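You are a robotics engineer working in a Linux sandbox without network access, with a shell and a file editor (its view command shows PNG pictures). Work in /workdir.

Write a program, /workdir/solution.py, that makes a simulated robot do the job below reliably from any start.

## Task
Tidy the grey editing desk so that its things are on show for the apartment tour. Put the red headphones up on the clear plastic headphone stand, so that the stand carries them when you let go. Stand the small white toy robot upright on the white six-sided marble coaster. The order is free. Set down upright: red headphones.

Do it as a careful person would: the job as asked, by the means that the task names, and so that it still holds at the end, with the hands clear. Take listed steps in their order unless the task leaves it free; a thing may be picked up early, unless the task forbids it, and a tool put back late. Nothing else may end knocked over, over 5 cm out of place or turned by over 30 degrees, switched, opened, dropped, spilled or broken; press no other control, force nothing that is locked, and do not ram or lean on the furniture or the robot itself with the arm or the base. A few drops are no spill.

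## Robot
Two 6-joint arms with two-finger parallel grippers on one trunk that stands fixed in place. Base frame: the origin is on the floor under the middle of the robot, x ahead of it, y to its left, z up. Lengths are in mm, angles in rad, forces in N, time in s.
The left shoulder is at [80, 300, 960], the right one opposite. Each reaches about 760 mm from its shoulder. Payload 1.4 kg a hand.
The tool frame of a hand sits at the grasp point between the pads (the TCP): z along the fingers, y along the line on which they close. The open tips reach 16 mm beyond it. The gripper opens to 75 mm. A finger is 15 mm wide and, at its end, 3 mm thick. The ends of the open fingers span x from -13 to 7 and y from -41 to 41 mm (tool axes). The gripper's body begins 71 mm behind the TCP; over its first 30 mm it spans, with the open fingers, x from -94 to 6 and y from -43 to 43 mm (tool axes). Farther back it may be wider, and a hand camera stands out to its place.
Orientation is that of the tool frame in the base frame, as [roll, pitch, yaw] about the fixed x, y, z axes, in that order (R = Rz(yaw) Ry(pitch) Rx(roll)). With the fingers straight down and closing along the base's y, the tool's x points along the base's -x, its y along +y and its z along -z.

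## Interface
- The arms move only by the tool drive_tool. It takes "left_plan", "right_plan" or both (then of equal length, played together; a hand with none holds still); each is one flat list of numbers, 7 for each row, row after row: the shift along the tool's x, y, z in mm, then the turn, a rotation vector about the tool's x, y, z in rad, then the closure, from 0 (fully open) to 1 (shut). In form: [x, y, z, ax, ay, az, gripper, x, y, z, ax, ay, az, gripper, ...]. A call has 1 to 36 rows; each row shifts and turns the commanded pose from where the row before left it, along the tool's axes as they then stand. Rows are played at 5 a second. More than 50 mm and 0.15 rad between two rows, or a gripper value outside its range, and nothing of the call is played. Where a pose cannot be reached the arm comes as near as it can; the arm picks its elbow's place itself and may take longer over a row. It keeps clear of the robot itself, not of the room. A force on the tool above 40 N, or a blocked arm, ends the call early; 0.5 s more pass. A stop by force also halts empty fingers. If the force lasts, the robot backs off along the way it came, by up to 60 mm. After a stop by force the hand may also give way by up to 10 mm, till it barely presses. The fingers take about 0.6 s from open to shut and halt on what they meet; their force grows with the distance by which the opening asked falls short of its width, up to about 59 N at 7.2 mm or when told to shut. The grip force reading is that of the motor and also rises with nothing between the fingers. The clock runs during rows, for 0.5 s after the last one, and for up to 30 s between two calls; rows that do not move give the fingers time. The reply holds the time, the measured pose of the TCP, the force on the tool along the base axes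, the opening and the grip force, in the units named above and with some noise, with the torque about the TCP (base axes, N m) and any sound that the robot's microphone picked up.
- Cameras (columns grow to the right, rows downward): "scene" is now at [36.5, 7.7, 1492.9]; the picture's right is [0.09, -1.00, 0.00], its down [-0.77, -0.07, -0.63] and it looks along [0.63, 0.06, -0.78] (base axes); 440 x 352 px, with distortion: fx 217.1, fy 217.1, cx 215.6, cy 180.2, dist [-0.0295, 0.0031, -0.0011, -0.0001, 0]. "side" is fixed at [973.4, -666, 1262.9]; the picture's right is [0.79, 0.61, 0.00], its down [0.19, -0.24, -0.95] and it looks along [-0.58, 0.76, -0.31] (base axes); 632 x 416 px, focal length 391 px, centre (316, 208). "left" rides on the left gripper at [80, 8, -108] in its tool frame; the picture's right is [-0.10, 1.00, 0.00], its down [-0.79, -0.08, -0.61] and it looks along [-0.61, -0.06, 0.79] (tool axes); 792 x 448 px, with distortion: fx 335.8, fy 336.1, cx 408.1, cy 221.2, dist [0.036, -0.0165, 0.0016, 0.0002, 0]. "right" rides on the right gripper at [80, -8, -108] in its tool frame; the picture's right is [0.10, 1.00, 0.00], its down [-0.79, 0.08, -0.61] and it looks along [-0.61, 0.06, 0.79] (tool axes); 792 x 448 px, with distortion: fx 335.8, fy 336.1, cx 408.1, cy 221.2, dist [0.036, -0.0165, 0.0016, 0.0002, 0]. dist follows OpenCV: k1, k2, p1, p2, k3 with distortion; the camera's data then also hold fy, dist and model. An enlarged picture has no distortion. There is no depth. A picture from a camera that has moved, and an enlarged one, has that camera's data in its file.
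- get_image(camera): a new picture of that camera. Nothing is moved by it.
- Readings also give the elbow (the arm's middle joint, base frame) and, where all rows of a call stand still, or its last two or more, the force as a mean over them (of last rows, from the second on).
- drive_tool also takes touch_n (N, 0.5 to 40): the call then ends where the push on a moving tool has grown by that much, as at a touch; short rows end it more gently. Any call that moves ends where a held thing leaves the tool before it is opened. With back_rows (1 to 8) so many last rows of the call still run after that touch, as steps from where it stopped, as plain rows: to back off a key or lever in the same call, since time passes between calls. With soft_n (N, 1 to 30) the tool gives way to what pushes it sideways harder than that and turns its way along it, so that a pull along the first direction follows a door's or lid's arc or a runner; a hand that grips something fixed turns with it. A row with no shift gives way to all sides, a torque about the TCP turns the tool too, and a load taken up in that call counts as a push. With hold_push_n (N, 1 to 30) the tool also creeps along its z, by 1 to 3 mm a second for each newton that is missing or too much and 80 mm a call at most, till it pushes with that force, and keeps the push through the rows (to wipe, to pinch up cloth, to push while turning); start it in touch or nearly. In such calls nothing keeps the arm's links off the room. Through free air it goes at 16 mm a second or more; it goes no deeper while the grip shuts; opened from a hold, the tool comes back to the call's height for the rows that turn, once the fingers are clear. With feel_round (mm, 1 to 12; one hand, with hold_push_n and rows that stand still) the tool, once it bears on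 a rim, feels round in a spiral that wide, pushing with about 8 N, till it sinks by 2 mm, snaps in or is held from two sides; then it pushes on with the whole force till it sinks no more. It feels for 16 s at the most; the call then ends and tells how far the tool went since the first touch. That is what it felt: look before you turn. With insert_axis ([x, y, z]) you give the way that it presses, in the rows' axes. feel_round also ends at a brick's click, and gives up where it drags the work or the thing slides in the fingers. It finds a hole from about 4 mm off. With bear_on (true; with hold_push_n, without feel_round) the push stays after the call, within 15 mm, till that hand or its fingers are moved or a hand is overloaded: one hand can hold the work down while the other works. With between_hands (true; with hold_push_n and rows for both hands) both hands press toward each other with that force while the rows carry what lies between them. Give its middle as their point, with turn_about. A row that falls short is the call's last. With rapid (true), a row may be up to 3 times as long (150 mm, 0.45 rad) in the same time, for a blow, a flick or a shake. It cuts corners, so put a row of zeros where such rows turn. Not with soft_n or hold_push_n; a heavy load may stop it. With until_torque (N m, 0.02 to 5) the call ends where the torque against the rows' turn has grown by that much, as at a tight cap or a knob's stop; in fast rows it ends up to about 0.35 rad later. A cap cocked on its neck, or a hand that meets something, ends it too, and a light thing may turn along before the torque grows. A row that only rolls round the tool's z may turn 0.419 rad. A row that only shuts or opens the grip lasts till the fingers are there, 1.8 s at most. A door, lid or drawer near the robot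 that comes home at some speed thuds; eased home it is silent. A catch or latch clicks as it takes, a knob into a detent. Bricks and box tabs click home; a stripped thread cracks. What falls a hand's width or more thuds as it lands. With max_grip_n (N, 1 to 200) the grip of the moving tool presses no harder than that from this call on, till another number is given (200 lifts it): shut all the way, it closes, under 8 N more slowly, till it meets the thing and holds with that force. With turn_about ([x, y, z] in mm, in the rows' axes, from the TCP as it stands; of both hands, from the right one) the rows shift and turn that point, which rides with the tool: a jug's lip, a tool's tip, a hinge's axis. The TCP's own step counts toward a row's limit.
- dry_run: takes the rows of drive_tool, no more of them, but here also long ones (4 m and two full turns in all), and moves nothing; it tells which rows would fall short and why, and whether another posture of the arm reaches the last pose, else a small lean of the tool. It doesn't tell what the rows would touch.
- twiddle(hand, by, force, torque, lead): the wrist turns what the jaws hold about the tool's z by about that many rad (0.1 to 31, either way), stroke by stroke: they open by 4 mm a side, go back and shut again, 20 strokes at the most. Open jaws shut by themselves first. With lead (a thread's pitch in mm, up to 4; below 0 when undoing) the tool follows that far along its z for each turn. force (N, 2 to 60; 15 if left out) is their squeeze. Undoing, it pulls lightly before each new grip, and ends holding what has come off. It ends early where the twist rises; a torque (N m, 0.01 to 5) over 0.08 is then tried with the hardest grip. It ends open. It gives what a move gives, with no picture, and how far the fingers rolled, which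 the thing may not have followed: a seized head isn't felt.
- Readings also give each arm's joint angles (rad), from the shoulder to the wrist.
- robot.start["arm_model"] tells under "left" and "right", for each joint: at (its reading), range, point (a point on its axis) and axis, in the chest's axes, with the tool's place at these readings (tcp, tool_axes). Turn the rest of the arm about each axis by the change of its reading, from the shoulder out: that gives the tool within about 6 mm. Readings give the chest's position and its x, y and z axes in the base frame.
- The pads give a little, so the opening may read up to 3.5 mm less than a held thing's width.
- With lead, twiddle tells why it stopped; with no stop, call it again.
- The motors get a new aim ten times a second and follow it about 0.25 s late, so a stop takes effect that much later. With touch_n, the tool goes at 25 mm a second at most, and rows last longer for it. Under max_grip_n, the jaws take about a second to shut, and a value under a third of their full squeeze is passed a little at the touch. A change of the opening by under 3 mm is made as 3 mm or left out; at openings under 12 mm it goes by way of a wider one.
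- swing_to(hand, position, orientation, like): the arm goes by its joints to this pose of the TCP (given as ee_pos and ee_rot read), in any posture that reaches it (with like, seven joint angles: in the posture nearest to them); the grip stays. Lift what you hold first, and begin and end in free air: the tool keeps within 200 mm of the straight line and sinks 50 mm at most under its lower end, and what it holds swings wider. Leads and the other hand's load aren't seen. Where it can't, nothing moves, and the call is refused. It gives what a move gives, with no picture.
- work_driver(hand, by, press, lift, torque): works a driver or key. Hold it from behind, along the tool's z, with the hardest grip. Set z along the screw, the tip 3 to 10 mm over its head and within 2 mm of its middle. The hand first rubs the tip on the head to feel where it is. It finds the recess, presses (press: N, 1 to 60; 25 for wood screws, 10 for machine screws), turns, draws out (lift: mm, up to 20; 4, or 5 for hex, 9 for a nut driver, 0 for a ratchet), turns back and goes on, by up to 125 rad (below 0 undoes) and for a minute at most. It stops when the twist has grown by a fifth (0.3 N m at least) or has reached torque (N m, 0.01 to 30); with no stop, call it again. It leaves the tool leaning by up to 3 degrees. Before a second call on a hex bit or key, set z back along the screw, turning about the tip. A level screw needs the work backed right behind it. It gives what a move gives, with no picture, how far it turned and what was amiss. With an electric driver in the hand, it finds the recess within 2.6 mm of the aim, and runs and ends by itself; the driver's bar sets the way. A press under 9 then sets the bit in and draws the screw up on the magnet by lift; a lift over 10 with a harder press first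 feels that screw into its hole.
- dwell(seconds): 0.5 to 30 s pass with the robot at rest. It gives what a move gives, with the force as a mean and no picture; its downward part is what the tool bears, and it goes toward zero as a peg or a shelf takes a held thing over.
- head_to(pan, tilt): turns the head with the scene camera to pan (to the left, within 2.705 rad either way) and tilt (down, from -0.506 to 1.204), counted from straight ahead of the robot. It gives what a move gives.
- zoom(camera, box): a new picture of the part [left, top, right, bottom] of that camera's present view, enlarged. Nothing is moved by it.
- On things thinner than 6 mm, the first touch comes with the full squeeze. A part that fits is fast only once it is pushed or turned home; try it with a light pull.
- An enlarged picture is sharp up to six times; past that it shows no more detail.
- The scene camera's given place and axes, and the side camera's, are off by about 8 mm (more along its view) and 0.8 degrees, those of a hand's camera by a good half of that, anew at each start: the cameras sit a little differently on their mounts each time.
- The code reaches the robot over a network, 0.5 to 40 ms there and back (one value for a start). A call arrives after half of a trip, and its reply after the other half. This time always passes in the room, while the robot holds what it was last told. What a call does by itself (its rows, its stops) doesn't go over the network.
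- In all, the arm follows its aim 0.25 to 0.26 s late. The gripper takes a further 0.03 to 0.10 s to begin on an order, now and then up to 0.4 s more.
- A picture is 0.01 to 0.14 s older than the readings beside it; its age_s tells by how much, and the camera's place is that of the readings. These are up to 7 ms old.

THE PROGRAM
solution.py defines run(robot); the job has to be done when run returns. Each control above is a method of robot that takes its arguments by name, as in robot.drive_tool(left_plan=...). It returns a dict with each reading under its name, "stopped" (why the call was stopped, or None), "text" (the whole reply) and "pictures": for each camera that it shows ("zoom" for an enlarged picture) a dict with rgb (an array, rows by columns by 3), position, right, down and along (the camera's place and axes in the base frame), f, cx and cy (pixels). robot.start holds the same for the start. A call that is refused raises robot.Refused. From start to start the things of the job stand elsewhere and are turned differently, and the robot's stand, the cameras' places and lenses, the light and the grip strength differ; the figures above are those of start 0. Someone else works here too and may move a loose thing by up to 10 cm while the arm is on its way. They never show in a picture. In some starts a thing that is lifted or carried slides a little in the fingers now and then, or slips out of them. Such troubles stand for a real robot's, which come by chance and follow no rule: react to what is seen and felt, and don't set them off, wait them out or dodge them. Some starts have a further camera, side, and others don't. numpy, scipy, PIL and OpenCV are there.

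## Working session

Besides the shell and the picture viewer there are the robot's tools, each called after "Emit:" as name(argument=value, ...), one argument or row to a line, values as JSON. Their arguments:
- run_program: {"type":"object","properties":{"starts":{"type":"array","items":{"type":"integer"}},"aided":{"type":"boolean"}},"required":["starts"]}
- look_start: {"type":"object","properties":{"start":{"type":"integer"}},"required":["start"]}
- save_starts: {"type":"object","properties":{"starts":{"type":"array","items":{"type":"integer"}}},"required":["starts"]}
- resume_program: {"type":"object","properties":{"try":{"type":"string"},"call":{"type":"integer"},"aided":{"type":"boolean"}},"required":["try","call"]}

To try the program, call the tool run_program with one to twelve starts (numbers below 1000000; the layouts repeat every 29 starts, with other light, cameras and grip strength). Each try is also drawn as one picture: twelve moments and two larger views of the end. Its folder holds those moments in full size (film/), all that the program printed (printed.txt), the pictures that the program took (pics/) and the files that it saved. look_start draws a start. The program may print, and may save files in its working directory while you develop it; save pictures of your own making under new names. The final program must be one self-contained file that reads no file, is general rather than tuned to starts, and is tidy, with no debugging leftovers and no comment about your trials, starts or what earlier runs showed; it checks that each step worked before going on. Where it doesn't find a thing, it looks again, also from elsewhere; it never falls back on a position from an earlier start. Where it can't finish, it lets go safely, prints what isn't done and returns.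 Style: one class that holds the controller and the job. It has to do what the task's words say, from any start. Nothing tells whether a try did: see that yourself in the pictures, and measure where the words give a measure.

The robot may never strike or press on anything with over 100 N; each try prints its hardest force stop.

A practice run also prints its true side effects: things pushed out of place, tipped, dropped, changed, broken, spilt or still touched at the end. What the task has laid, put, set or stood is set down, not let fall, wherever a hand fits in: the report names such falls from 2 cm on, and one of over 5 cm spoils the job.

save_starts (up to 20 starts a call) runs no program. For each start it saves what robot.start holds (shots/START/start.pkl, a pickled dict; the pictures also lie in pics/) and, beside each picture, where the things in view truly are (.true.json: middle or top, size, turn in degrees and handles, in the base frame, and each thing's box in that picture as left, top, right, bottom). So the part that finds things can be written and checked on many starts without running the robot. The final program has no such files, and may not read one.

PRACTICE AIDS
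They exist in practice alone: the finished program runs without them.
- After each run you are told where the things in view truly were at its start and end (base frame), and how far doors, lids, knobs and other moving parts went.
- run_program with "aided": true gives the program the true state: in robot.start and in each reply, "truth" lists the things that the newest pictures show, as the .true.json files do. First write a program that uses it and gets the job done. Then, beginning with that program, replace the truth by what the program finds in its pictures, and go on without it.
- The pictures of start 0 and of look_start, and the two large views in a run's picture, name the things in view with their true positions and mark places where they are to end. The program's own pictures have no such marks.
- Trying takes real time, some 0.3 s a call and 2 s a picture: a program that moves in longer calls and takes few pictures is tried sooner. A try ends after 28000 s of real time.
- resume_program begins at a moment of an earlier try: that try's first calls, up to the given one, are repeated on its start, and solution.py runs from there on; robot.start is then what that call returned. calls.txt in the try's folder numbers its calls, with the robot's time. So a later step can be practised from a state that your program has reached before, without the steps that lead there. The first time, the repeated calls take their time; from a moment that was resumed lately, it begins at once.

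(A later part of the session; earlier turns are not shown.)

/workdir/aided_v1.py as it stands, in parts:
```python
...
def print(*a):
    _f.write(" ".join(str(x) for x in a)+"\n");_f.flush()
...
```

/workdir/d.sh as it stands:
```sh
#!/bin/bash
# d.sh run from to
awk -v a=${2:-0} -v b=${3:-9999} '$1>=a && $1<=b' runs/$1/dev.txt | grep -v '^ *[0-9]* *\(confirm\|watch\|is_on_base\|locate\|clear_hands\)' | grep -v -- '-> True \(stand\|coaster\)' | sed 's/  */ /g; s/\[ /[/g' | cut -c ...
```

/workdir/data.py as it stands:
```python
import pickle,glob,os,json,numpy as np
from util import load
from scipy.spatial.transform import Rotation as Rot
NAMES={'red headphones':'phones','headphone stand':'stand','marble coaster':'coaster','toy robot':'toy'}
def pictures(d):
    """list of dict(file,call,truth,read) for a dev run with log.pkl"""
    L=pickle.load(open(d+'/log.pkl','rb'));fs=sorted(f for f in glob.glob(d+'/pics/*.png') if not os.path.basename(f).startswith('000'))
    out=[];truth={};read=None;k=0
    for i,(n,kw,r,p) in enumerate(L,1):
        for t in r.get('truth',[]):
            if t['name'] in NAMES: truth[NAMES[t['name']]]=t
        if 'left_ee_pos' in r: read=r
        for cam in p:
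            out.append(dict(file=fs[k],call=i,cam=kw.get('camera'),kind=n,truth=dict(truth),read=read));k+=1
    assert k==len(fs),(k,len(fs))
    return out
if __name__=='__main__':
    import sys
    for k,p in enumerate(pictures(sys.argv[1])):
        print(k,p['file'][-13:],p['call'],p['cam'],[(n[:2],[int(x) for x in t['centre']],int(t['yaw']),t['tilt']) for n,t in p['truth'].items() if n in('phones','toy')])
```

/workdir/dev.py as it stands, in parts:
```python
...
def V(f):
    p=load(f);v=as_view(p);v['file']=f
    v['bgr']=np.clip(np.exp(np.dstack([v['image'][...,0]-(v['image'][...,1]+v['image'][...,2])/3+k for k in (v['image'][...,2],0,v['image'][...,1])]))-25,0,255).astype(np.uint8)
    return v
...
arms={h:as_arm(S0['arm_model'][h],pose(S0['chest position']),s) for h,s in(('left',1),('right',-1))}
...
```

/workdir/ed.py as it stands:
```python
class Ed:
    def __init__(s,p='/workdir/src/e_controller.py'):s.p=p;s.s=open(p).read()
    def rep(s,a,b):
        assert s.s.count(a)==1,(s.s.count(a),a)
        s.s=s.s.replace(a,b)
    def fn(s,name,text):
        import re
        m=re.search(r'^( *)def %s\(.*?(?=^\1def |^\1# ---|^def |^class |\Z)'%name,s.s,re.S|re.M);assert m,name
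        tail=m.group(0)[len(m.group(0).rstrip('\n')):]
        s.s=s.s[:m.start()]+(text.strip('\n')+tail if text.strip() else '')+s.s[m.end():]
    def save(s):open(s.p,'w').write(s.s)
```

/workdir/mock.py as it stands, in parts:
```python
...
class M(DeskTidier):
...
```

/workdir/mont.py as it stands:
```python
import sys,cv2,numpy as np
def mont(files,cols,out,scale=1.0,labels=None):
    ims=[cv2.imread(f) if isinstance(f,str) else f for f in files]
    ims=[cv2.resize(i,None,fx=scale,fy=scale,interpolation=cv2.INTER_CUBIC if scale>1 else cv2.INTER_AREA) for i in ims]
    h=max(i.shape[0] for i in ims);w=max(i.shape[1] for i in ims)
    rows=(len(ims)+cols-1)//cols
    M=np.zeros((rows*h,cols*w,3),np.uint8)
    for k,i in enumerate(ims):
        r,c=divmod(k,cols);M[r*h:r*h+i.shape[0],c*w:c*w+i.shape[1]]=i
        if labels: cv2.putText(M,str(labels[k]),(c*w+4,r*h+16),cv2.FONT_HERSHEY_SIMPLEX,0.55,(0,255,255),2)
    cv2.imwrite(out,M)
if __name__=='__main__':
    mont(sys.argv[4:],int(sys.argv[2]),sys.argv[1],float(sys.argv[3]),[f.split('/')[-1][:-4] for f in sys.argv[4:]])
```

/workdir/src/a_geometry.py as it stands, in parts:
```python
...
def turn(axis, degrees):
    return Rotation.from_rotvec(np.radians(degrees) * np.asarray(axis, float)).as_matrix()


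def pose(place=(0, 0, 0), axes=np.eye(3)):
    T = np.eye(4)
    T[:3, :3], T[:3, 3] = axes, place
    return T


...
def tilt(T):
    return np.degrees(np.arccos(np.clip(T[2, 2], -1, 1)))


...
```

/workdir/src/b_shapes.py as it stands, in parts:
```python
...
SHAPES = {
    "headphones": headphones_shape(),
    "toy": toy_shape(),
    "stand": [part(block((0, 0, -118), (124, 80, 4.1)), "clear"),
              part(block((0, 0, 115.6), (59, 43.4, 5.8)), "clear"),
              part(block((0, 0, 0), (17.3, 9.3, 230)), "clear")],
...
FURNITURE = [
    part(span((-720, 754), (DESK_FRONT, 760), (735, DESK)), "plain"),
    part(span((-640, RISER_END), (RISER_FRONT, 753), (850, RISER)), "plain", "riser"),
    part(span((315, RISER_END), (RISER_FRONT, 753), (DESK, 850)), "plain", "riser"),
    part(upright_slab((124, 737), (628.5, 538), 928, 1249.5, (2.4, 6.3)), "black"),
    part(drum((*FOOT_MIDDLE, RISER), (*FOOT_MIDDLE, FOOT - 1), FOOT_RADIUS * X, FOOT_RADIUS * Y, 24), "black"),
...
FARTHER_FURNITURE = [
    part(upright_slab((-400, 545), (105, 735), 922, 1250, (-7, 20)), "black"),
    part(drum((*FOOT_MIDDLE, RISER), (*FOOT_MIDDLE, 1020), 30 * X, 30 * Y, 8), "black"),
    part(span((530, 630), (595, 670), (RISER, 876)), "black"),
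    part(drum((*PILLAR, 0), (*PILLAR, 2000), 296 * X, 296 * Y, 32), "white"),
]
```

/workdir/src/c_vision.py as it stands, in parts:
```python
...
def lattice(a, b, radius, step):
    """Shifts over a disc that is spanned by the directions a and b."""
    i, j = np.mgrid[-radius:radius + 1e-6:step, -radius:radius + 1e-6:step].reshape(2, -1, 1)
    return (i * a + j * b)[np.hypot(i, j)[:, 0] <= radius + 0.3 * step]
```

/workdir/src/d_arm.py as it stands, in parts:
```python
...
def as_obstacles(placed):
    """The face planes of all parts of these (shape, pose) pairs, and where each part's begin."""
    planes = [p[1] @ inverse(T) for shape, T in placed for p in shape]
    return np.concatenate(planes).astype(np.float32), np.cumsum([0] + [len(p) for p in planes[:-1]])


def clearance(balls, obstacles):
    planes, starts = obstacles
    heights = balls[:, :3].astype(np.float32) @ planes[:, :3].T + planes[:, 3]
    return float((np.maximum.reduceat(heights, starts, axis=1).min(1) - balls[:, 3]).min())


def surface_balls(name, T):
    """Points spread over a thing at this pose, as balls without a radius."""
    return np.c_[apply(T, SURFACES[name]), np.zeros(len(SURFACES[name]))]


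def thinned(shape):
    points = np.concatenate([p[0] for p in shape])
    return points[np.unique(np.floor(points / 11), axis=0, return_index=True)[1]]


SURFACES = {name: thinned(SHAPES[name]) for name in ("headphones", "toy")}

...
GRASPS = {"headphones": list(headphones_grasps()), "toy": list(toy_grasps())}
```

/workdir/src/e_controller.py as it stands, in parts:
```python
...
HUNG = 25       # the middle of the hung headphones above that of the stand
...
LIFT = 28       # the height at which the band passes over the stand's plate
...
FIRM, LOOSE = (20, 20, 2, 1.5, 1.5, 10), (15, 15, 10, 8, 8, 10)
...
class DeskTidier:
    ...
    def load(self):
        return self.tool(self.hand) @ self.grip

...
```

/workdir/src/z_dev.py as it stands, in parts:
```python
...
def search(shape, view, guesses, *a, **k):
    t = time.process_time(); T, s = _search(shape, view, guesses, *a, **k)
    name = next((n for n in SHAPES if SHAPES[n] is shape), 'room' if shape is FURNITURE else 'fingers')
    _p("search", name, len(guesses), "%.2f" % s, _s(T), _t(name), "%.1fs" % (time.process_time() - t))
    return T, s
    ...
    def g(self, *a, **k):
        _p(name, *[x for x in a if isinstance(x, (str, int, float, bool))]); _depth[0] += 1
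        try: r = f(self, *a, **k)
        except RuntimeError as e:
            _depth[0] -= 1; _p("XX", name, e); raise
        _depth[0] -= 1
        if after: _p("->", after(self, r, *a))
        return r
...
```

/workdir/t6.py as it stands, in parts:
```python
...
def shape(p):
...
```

```bash
cd /workdir; python - <<'P'
from dev import *
L=pickle.load(open('runs/015_start201/log.pkl','rb'));a=arms['right']
print(np.degrees(a['range']))
for i in [189,201,202,204,206,212,213,540,541,542,543]:
    c,k,r,p=L[i-1]
    if c!='drive_tool':continue
    print(i,np.degrees(r['right_joint angles']),r['right_ee_pos'],np.array(k['right_plan'][:14]).round(3).tolist(),[l for l in r['text'].split('\n') if 'reach' in l or 'stop' in l],r['stopped'])
print([(i,round(c,1),np.degrees(Rotation.from_matrix(g[:3,:3]).as_euler('xyz')).round().tolist(),g[:3,3].tolist()) for i,(c,g,o) in enumerate(GRASPS['headphones']) if i in(0,3,18)])
P
./d.sh 015_start201 405 432 150 | grep -v "search \(fing\|toy\|coast\|stand\)\|-> [0-9]\|True toy";./d.sh 015_start201 533 543 150 | grep -v "search \(fing\|toy\|coast\|stand\)\|-> [0-9]\|True toy"
```

```text
[[-148.  -88.    2.  -88.    2. -118.]
 [ 173.  118.  175.   88.  178.  118.]]
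189 [ 10.8  79.6   0.   57.2 -84.5 104.5 -42.6] [752.0, -240.1, 983.8] [4.125, 2.535, -3.544, -0.0, -0.0, -0.0, 1.0] [] None
201 [ 10.8  82.9   0.   49.8 -85.1 104.2 -42.7] [753.6, -239.1, 1000.6] [-2.8, -1.995, 2.421, 0.009, -0.008, 0.004, 1.0, -4.205, -2.959, 3.709, 0.014, -0.011, 0.005, 1.0] [] None
202 [ 10.8  82.9   0.   49.8 -85.1 104.2 -42.7] [753.6, -239.1, 1000.8] [-1.746, -2.79, -3.383, -0.0, -0.0, 0.0, 1.0, -1.923, -3.072, -3.726, 0.0, -0.0, 0.0, 1.0] ['right hand out of reach, approached as far as the arm can: row 1 (row 1: joint 4 at its end (1 is at the shoulder); short by 7.0 mm and 0.0 rad)'] None
204 [ 10.8  82.8   0.   50.  -85.  104.2 -42.7] [753.7, -238.8, 999.9] [-5.782, -0.66, -2.325, -0.05, 0.007, -0.007, 1.0, -6.989, -0.472, -3.091, -0.061, 0.008, -0.008, 1.0] ['right hand out of reach, approached as far as the arm can: row 1 (row 1: joint 4 at its end (1 is at the shoulder); short by 5.0 mm and 0.035 rad)'] None
206 [ 10.8  82.2   0.   51.1 -85.  103.8 -42.6] [753.8, -237.9, 998.6] [-5.652, 0.354, -3.606, -0.051, 0.007, -0.007, 1.0, -6.027, 0.533, -3.876, -0.055, 0.007, -0.008, 1.0] ['right hand out of reach, approached as far as the arm can: row 1 (row 1: joint 4 at its end (1 is at the shoulder); short by 6.0 mm and 0.035 rad)'] None
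212 [ 11.2  78.2   0.   58.  -84.7 101.6 -43. ] [750.9, -227.4, 996.7] [-2.918, 2.278, -2.352, -0.021, 0.0, -0.006, 1.0, -2.949, 2.324, -2.316, -0.021, 0.0, -0.006, 1.0] ['right hand out of reach, approached as far as the arm can: row 3 (row 3: joint 4 at its end (1 is at the shoulder); short by 6.0 mm and 0.017 rad)'] None
213 [ 32.   41.6   0.  103.5 -36.8  81.5 -69.3] [587.6, 10.9, 899.6] [-2.933, 2.396, -2.312, -0.021, 0.0, -0.006, 1.0, -2.964, 2.442, -2.274, -0.021, 0.0, -0.006, 1.0] [] None
541 [ -7.5   5.7   0.  108.3  41.1  78.6 -28.9] [419.5, -335.0, 943.3] [5.383, 13.728, -4.135, 0.005, -0.001, 0.047, 0.0, 6.247, 12.924, -4.284, 0.006, -0.001, 0.048, 0.0] ['stops so far: 1'] None
542 [ -7.5   6.7   0.  107.1  41.7  78.1 -28.8] [422.5, -334.0, 942.9] [-4.545, -3.417, 4.782, -0.013, 0.005, -0.033, 0.0, -1.249, -1.127, 1.36, -0.004, 0.002, -0.009, 0.0] ['stops so far: 1'] None
543 [ -7.4   6.6   0.  107.5  41.3  78.2 -28.5] [422.4, -333.9, 941.9] [-4.801, -3.212, 4.923, -0.014, 0.006, -0.032, 0.0, -1.325, -1.074, 1.398, -0.004, 0.002, -0.009, 0.0] ['stops so far: 1'] None
[(0, 0.0, [-90.0, 72.0, -180.0], [-85.0, 0.0, 48.0]), (3, 1.5, [-51.0, 67.0, -139.0], [-85.0, 0.0, 48.0]), (18, 1.5, [51.0, 67.0, -41.0], [85.0, 0.0, 48.0])]
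405 -> False off [-456.2 271.9 -223.8]
405 plan headphones
405 -> right g18 stop None
405 pick headphones right
405 travel right
406 drive right 26 t=450 [371.6 -48.2 911.2] F [0.3, -0.1, -0.6] gap 74.9 !!! ['stops so far: 1']
407 sight right headphones 42 45
408 search headphones 15 0.63 [440.3 38.7 792.4] yaw -116 tilt 103.8 0.6s
408 -> [432. 43.6 795. ] yaw -117 tilt 101.0 bias [3.5 -1.9 -2.5] lean [-1.3 0.4 0.2] mount 0.70
409 drive right 7 t=452 [357.7 -14.9 857.4] F [1.4, 0.3, 2.5] gap 74.9 !!! ['stops so far: 1']
409 sight right headphones 15 15
410 search headphones 15 0.56 [431. 45.7 795.2] yaw -117 tilt 100.9 0.5s
410 -> [432. 43.6 795. ] yaw -117 tilt 101.0 bias [4.3 -3.8 -2.6] lean [-1.5 0.5 0.2] mount 0.70
411 drive right 4 t=454 [353.1 -13.6 824.7] F [2.4, 2.5, 1.1] gap 74.9 !!! ['stops so far: 1']
411 sight right headphones 12 10
412 search headphones 15 0.55 [431. 44.6 794.5] yaw -117 tilt 100.8 0.5s
412 -> [432. 43.6 795. ] yaw -117 tilt 100.9 bias [4.4 -4.7 -2.5] lean [-1.4 0.7 0.2] mount 0.70
413 drive right 4 t=457 [353. -9.8 786.3] F [0.4, -0.3, 2.8] gap 74.9 !!! ['stops so far: 1']
414 drive right 1 t=457 [350.6 -12.5 783. ] F [2.9, 3.6, -0.2] gap 74.9 !!! ['stops so far: 1']
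415 drive right 1 t=458 [349.1 -12.7 782.6] F [-1.9, -1.2, 0.2] gap 74.9 !!! ['stops so far: 1']
416 drive right 1 t=459 [348.9 -12.6 782.8] F [-0.8, -0.7, -1.3] gap 74.9 !!! ['stops so far: 1']
417 drive right 4 t=460 [350. -10.5 782.6] F [1.6, 0.2, 0.7] gap 32.0 !!! ['stops so far: 1']
417 draw_clear
418 drive right 4 t=462 [335.7 -22.1 799.6] F [1.5, 0.6, -5.8] gap 32.0 load [419.4 32.6 805. ] yaw -117 tilt 98.6 !!! ['stops so far: 1']
419 drive right 3 t=463 [347.1 -10.7 811.3] F [0.9, 0.9, -4.2] gap 32.0 load [430.5 43.6 822.4] yaw -118 tilt 99.8 !!! ['stops so far: 1']
419 carry
420 search headphones 17 0.39 [425.6 46.6 819.2] yaw -118 tilt 104.8 0.4s
420 XX watch the headphones can't be made out in the hand
420 XX carry the headphones can't be made out in the hand
420 draw_clear
420 carry
421 search headphones 17 0.40 [424.7 46.2 820.1] yaw -119 tilt 105.0 0.3s
422 drive right 7 t=466 [399.1 -24.9 822.4] F [2.1, 1.3, -4.4] gap 32.0 load [489. -4.8 855. ] yaw -140 tilt 92.8 !!! ['stops so far: 1']
423 search headphones 17 0.51 [485.3 -4.4 850.9] yaw -142 tilt 88.5 0.4s
424 drive right 7 t=468 [471.2 -33.7 859.4] F [0.5, -0.2, 0.3] gap 32.0 load [555.6 -57.7 893.4] yaw -173 tilt 68.6 !!! ['stops so far: 1']
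425 search headphones 17 0.47 [554.6 -58.8 889.6] yaw -172 tilt 68.6 0.4s
426 drive right 7 t=471 [535.4 -48. 879.7] F [-6.0, -2.6, 0.4] gap 32.0 load [606.4 -106.7 894.6] yaw 154 tilt 47.3 !!! ['stops so far: 1']
427 search headphones 17 0.48 [602.6 -106.9 895. ] yaw 155 tilt 45.4 0.3s
428 drive right 8 t=473 [616.3 -72.5 931.7] F [-7.1, -1.9, 0.8] gap 32.0 load [660. -152.2 919.3] yaw 126 tilt 21.3 !!! ['stops so far: 1']
429 search headphones 17 0.43 [653.7 -151.6 922. ] yaw 126 tilt 21.9 0.4s
430 drive right 7 t=476 [686.6 -122.9 984.3] F [-1.0, 0.6, -1.8] gap 31.2 load [701.6 -199.3 941. ] yaw 107 tilt 0.0 !!! ['stops so far: 1']
431 search headphones 17 0.36 [699.9 -195.1 946.3] yaw 111 tilt 0.0 0.3s
431 XX watch the headphones can't be made out in the hand
431 XX carry the headphones can't be made out in the hand
431 put_aside
431 draw_clear
431 carry
432 search headphones 17 0.31 [702.1 -196.4 945. ] yaw 111 tilt 0.0 0.3s
533 -> False off [-446.7 264.4 -224.7]
533 plan headphones
533 -> right g18 stop None
533 pick headphones right
533 travel right
534 drive right 27 t=639 [396.3 -66.9 899.9] F [-4.4, -4.4, -1.4] gap 74.9 !!! ['stops so far: 1']
535 sight right headphones 42 45
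536 search headphones 15 0.49 [443. 55.7 785. ] yaw -112 tilt 101.1 0.5s
536 -> [446.8 48.4 795. ] yaw -123 tilt 98.8 bias [-26.5 5.6 -21.2] lean [-3.6 0.2 0.3] mount 0.70
537 drive right 7 t=642 [346.1 -37.2 850.3] F [0.3, -1.4, -0.5] gap 74.9 !!! ['stops so far: 1']
538 drive right 2 t=643 [348.2 -25.5 849.7] F [-3.1, -4.5, 0.5] gap 74.9 !!! ['stops so far: 1']
539 drive right 1 t=644 [348.2 -21.8 844.4] F [-4.5, -4.2, -0.1] gap 74.9 !!! ['stops so far: 1']
539 sight right headphones 15 15
540 search headphones 15 0.00 [452.8 57.4 800. ] yaw -123 tilt 98.8 0.2s
540 XX sight the headphones is not where it was seen
540 XX pick the headphones is not where it was seen
540 survey headphones
540 travel right
541 drive right 27 t=650 [393. -329.4 922.1] F [-3.0, 2.3, -3.3] gap 74.9 !!! ['stops so far: 1']
541 XX travel the right arm did not arrive
541 XX clear_hands the right arm did not arrive
541 XX survey the right arm did not arrive
541 survey headphones
541 travel right
542 drive right 5 t=652 [396. -328.4 921.7] F [7.1, -1.5, 1.9] gap 74.9 !!! ['stops so far: 1']
542 XX travel the right arm did not arrive
542 XX clear_hands the right arm did not arrive
542 XX survey the right arm did not arrive
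542 survey headphones
542 travel right
543 drive right 5 t=653 [395.9 -328.3 920.7] F [4.6, -0.7, 1.3] gap 74.9 !!! ['stops so far: 1']
543 XX travel the right arm did not arrive
543 XX clear_hands the right arm did not arrive
543 XX survey the right arm did not arrive
543 survey toy
543 travel right
```

```bash
cd /workdir; ./d.sh 015_start203 84 125 150 | grep -v "search \(fing\|head\|coast\|stand\)\|-> [0-9]\|True head" | head -60; grep -n "out of reach" runs/015_start201/dev.txt | cut -c1-30 | tr '\n' ' '; ls runs/015_start203/pics | sed -n 100,140p | grep png | tr '\n' ' '
```

```text
 84 search toy 72 0.48 [656. -208.2 807.9] yaw 13 tilt 2.7 0.6s
 84 search toy 432 0.50 [682.7 -213.3 789.3] yaw 81 tilt 89.2 2.9s
 84 search toy 72 0.53 [659.4 -210.6 808. ] yaw 3 tilt 12.3 0.6s
 85 search toy 24 0.33 [673. -224.6 808. ] yaw 42 tilt 0.2 0.2s
 85 search toy 144 0.25 [705.6 -227.5 779.1] yaw 49 tilt 85.6 0.4s
 85 search toy 24 0.37 [680.5 -226.6 810.4] yaw 52 tilt 15.8 0.2s
 85 -> False toy None
 86 search toy 72 0.42 [653. 184.5 915.7] yaw 23 tilt 0.6 0.7s
 86 search toy 432 0.49 [691.2 49.9 888.3] yaw 0 tilt 90.6 3.6s
 86 search toy 72 0.46 [731.3 -189.7 806.1] yaw 163 tilt 10.9 0.7s
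 87 search toy 24 0.28 [685.4 50.4 906.7] yaw 33 tilt 2.2 0.2s
 87 search toy 144 0.41 [690. 46.8 889.6] yaw 48 tilt 89.4 0.4s
 87 search toy 24 0.33 [716.6 61.2 899.7] yaw 15 tilt 9.3 0.2s
 87 -> False toy None
 88 search toy 72 0.38 [736.9 -190.1 808.2] yaw 12 tilt 0.5 0.6s
 88 search toy 432 0.48 [689.8 46.6 889.3] yaw 29 tilt 90.1 2.6s
 88 search toy 72 0.43 [727.1 -188.7 810.7] yaw 162 tilt 11.8 0.6s
 89 search toy 24 0.29 [705.5 57.3 909. ] yaw 36 tilt 1.6 0.2s
 89 search toy 144 0.40 [689.8 46.5 889.7] yaw 55 tilt 89.1 0.5s
 89 search toy 24 0.32 [721.4 61.9 896. ] yaw 15 tilt 7.9 0.2s
 89 -> False toy None
 89 travel right
 89 XX travel the right arm finds no free way
 89 XX locate the right arm finds no free way
 89 XX survey the right arm finds no free way
 89 survey toy
 93 search toy 72 0.48 [653.4 179. 916.4] yaw -163 tilt 2.0 0.7s
 93 search toy 432 0.50 [695.5 59.3 879.2] yaw -155 tilt 86.4 3.6s
 93 search toy 72 0.50 [658.9 180.7 911.1] yaw -163 tilt 3.8 0.7s
 94 search toy 24 0.30 [710.3 60.7 906.4] yaw 14 tilt 3.8 0.2s
 94 search toy 144 0.39 [690. 47.5 889.4] yaw 37 tilt 90.0 0.5s
 94 search toy 24 0.34 [720.5 61.3 896.8] yaw 14 tilt 7.1 0.2s
 94 -> False toy None
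 95 search toy 72 0.49 [656.8 -208.2 807.9] yaw 13 tilt 3.1 0.6s
 95 search toy 432 0.47 [756.6 -192.2 789.1] yaw 138 tilt 89.3 3.2s
 95 search toy 72 0.53 [659.8 -210.7 807.5] yaw 3 tilt 12.3 0.6s
 96 search toy 24 0.31 [672.8 -225. 808. ] yaw 44 tilt 0.3 0.2s
 96 search toy 144 0.21 [662.1 -231. 789. ] yaw 157 tilt 89.6 0.4s
 96 search toy 24 0.32 [670.5 -224.4 809.2] yaw 43 tilt 3.0 0.2s
 96 -> False toy None
 97 search toy 72 0.44 [651.8 178.2 916.7] yaw -163 tilt 2.9 0.7s
 97 search toy 432 0.49 [691.1 50.2 888.3] yaw -8 tilt 90.9 3.4s
 97 search toy 72 0.47 [731.1 -189.8 806.7] yaw 163 tilt 11.4 0.7s
 98 search toy 24 0.29 [708.1 60.7 907.3] yaw 16 tilt 3.6 0.2s
 98 search toy 144 0.41 [690. 46.9 889.5] yaw 42 tilt 89.7 0.5s
 98 search toy 24 0.33 [716.6 61.3 899.7] yaw 15 tilt 9.4 0.2s
 98 -> False toy None
 99 search toy 72 0.39 [736.7 -190.3 808.2] yaw 11 tilt 0.5 0.6s
 99 search toy 432 0.48 [690.4 47.7 888.7] yaw -29 tilt 90.9 2.5s
 99 search toy 72 0.45 [729.2 -189.1 808.1] yaw 161 tilt 11.4 0.6s
100 search toy 24 0.30 [706.1 57.8 908.8] yaw 36 tilt 2.6 0.2s
100 search toy 144 0.41 [690.2 46.5 889.4] yaw 49 tilt 89.4 0.5s
100 search toy 24 0.34 [717.4 61.3 899.1] yaw 15 tilt 8.4 0.2s
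100 -> False toy None
100 travel right
100 XX travel the right arm finds no free way
100 XX locate the right arm finds no free way
100 XX survey the right arm finds no free way
100 survey toy
104 search toy 72 0.50 [653.6 178.8 916.3] yaw -164 tilt 2.8 0.7s
467:167   drive right 4 t=158  487:172     drive right 14 t=1 490:174     drive right 8 t=16 492:176     drive right 15 t=1 494:178     drive right 22 t=1 496:180     drive right 26 t=1 498:182     drive right 30 t=1 502:184     drive right 36 t=1 503:185     drive right 36 t=1 504:186     drive right 36 t=1 505:187     drive right 36 t=1 526:202     drive right 14 t=1 529:204     drive right 9 t=19 531:206     drive right 17 t=1 533:208     drive right 24 t=1 535:210     drive right 28 t=1 539:212     drive right 36 t=1 1282:451     drive right 4 t=4 101_zoom.png 102_zoom.png 104_zoom.png 105_zoom.png 106_zoom.png 108_zoom.png 109_zoom.png 110_zoom.png 111_zoom.png 112_zoom.png 114_zoom.png 115_zoom.png 116_zoom.png 118_zoom.png 119_zoom.png 120_zoom.png 122_zoom.png 123_zoom.png 124_zoom.png 125_zoom.png 126_zoom.png 
```

```bash
cd /workdir; python - <<'P'
from dev import *
ims=[]
for f,off in (('015_start203/pics/083',None),('015_start203/pics/084',0),('015_start201/pics/273',0)):
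    im=cv2.imread(f'runs/{f}_zoom.png');ims.append(cv2.resize(im,None,fx=1.3,fy=1.3,interpolation=cv2.INTER_CUBIC))
h=max(i.shape[0] for i in ims)
cv2.imwrite('v/a.png',np.hstack([np.pad(i,((0,h-i.shape[0]),(0,0),(0,0))) for i in ims]))
P
```

```text
[ WARN:0@0.292] global loadsave.cpp:275 findDecoder imread_('runs/015_start203/pics/083_zoom.png'): can't open/read file: check file path/integrity
Traceback (most recent call last):
  File "<stdin>", line 4, in <module>
cv2.error: OpenCV(4.12.0) /io/opencv/modules/imgproc/src/resize.cpp:4208: error: (-215:Assertion failed) !ssize.empty() in function 'resize'
```

View /workdir/v/a.png

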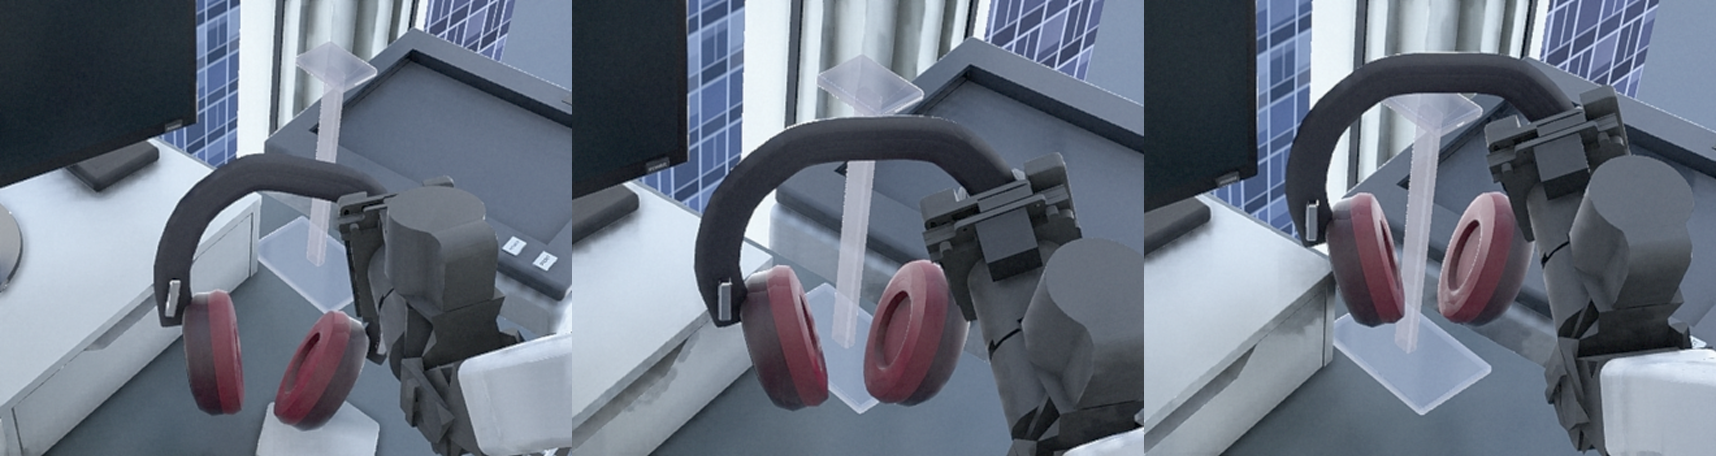

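```bash
cd /workdir; ls runs/015_start203/pics | grep "^08.*png" | tr '\n' ' '; ls runs/015_start201/pics | grep "^27.*png" | tr '\n' ' '; python - <<'P'
from dev import *
ims=[]
for f in ('015_start203/pics/084','015_start203/pics/085','015_start201/pics/274'):
    im=cv2.imread(f'runs/{f}_zoom.png');ims.append(cv2.resize(im,None,fx=1.2,fy=1.2,interpolation=cv2.INTER_CUBIC))
h=max(i.shape[0] for i in ims)
cv2.imwrite('v/a.png',np.hstack([np.pad(i,((0,h-i.shape[0]),(0,0),(0,0))) for i in ims]))
P
```

```text
085_zoom.png 086_left.png 275_zoom.png 276_zoom.png 277_zoom.png 278_zoom.png [ WARN:0@0.298] global loadsave.cpp:275 findDecoder imread_('runs/015_start203/pics/084_zoom.png'): can't open/read file: check file path/integrity
Traceback (most recent call last):
  File "<stdin>", line 4, in <module>
cv2.error: OpenCV(4.12.0) /io/opencv/modules/imgproc/src/resize.cpp:4208: error: (-215:Assertion failed) !ssize.empty() in function 'resize'
```

View /workdir/v/a.png

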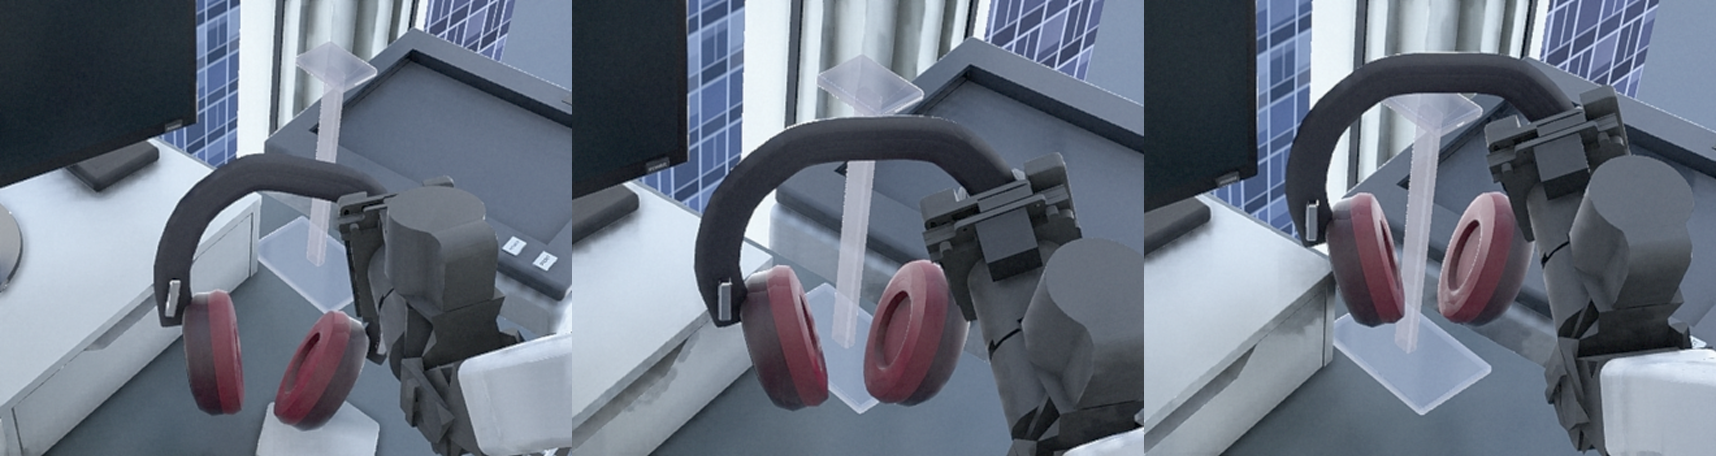

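```bash
cd /workdir; cat data.py | head -30; ls runs/015_start203/pics | grep "^09.*png" | tr '\n' ' '; python - <<'P'
from dev import *
fs=sorted(glob.glob('runs/015_start203/pics/*_zoom.png'));fs=[f for f in fs if int(f.split('/')[-1][:3])>86]
gs=sorted(glob.glob('runs/015_start201/pics/*_zoom.png'));gs=[f for f in gs if int(f.split('/')[-1][:3])>274]
use=[fs[3],fs[4],gs[4]];print(use)
ims=[cv2.resize(cv2.imread(f),None,fx=1.2,fy=1.2,interpolation=cv2.INTER_CUBIC) for f in use]
h=max(i.shape[0] for i in ims)
cv2.imwrite('v/b.png',np.hstack([np.pad(i,((0,h-i.shape[0]),(0,0),(0,0))) for i in ims]))
P
```

```text
import pickle,glob,os,json,numpy as np
from util import load
from scipy.spatial.transform import Rotation as Rot
NAMES={'red headphones':'phones','headphone stand':'stand','marble coaster':'coaster','toy robot':'toy'}
def pictures(d):
    """list of dict(file,call,truth,read) for a dev run with log.pkl"""
    L=pickle.load(open(d+'/log.pkl','rb'));fs=sorted(f for f in glob.glob(d+'/pics/*.png') if not os.path.basename(f).startswith('000'))
    out=[];truth={};read=None;k=0
    for i,(n,kw,r,p) in enumerate(L,1):
        for t in r.get('truth',[]):
            if t['name'] in NAMES: truth[NAMES[t['name']]]=t
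        if 'left_ee_pos' in r: read=r
        for cam in p:
            out.append(dict(file=fs[k],call=i,cam=kw.get('camera'),kind=n,truth=dict(truth),read=read));k+=1
    assert k==len(fs),(k,len(fs))
    return out
if __name__=='__main__':
    import sys
    for k,p in enumerate(pictures(sys.argv[1])):
        print(k,p['file'][-13:],p['call'],p['cam'],[(n[:2],[int(x) for x in t['centre']],int(t['yaw']),t['tilt']) for n,t in p['truth'].items() if n in('phones','toy')])
092_zoom.png 093_zoom.png 094_zoom.png 095_zoom.png 096_zoom.png 098_zoom.png 099_zoom.png ['runs/015_start203/pics/095_zoom.png', 'runs/015_start203/pics/096_zoom.png', 'runs/015_start201/pics/280_zoom.png']
```

View /workdir/v/b.png

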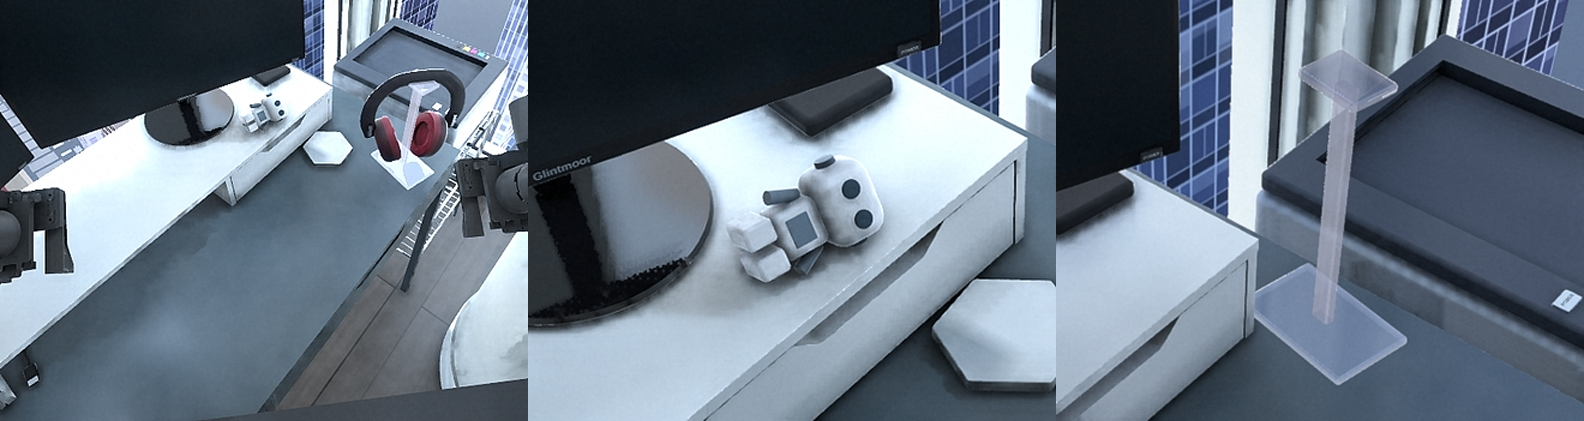

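```bash
cd /workdir; export OMP_NUM_THREADS=1 OPENBLAS_NUM_THREADS=1; python - <<'P'
from ed import Ed
e=Ed('/workdir/src/d_arm.py')
e.fn('thinned','''
def surface(shape):
    """Points about a finger's width apart on the faces of a shape."""
    points = []
    for corners, planes, *_ in shape:
        middles = np.r_[corners, ((corners[:, None] + corners) / 2).reshape(-1, 3)]
        points.append(middles[(middles @ planes[:, :3].T + planes[:, 3]).max(1) > -0.5])
    points = np.concatenate(points)
    return points[np.unique(np.floor(points / 12), axis=0, return_index=True)[1]]
''')
e.rep('thinned(SHAPES[name])','surface(SHAPES[name])')
e.save()
P
python - <<'P'
from mock import *
print({k:len(v) for k,v in SURFACES.items()})
for n in (27,16,7):
    m=M(n);ar=as_obstacles([(FURNITURE[1:]+FARTHER_FURNITURE,m.room)]);mid=m.things['stand'][:3,3]
    print(n)
    for off in (0,10,-10):
        row=[]
        for yaw in range(42,150,9):
            g=pose(mid+HUNG*Z,turn(Z,yaw))@pose((0,off,0))
            row.append('%3d/%3d'%(clearance(surface_balls('headphones',g),ar),min(clearance(surface_balls('headphones',g@pose((0,b,LIFT))),ar) for b in(0,25,50,75,105))))
        print('%3d'%off,*row)
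print(list(range(42,150,9)))
v=V('runs/015_start203/pics/096_zoom.png')
best=[]
for roll in range(0,360,30):
    T,s=search(SHAPES['toy'],v,[(pose((690,45,z),turn(Z,yaw)@turn(X,90)@turn(Z,roll)),lattice(X,Y,40,3)) for yaw in range(0,360,10) for z in (885,)],LOOSE)
    up=T[2,:3];print(roll,'%.2f'%s,T[:3,3],'tilt %.0f roll %.0f'%(tilt(T),np.degrees(np.arctan2(up[0],up[1]))),end=' | ')
    best.append((s,T))
P
```

```text
{'headphones': 388, 'toy': 110}
27
  0   6/-12   0/ -5  -2/  0  -2/  1   6/  5   7/  7   7/  7   6/  7  -2/  1  -1/  0   0/  2   6/  8
 10  -1/-13  -3/ -5  -7/  0   1/  3   7/  6   7/  6   6/  8   1/  3   0/  3   2/  5  10/ 12  15/ 16
-10  15/-12   9/ -5   2/  0   0/  2   1/  3   6/  6   7/  7   6/  6   0/  4  -7/  0  -4/  0  -1/  0
16
  0   7/  9   9/ 15  12/ 16   7/ 16   7/ 10   9/ 11  12/ 14  16/ 17  22/ 22  28/ 28  35/ 35  39/ 39
 10   7/  8  10/ 16   7/ 18   9/ 13  12/ 15  16/ 18  20/ 21  25/ 26  31/ 31  38/ 38  45/ 45  46/ 46
-10  10/  9   8/ 17  12/ 14  10/ 15   7/ 13   3/  8   4/  8   8/ 11  13/ 13  18/ 18  25/ 25  31/ 31
7
  0  12/ 16  12/ 20  12/ 17  12/ 16  12/ 17  16/ 18  19/ 21  23/ 24  29/ 29  35/ 35  42/ 42  40/ 40
 10  12/ 15  12/ 21  12/ 20  12/ 20  13/ 22  19/ 23  27/ 27  32/ 32  38/ 38  45/ 45  52/ 52  50/ 50
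-10  12/ 16  12/ 21   9/ 16   8/ 12   8/ 11  10/ 12  11/ 13  15/ 15  20/ 20  26/ 26  32/ 32  30/ 30
[42, 51, 60, 69, 78, 87, 96, 105, 114, 123, 132, 141]
0 0.41 [700.3  50.1 876.9] tilt 92 roll -10 | 30 0.57 [698.   48.3 879. ] tilt 88 roll 58 | 60 0.59 [697.2  48.4 879.9] tilt 89 roll 61 | 90 0.58 [698.3  48.7 878.9] tilt 89 roll 64 | 120 0.34 [697.2  48.8 876.2] tilt 85 roll 125 | 150 0.32 [686.   65.7 874.4] tilt 84 roll 140 | 180 0.34 [702.1  49.8 875.1] tilt 89 roll -175 | 210 0.64 [698.5  49.6 878.7] tilt 88 roll -120 | 240 0.66 [698.   49.5 879.3] tilt 87 roll -120 | 270 0.66 [697.6  49.4 879.8] tilt 87 roll -119 | 300 0.33 [676.8  47.4 892.8] tilt 92 roll -69 | 330 0.44 [698.2  50.4 877.8] tilt 94 roll -14 | Traceback (most recent call last):
  File "<stdin>", line 13, in <module>
  File "/workdir/ed.py", line 4, in rep
    assert s.s.count(a)==1,(s.s.count(a),a)
           ^^^^^^^^^^^^^^^
AssertionError: (0, 'thinned(SHAPES[name])')
```

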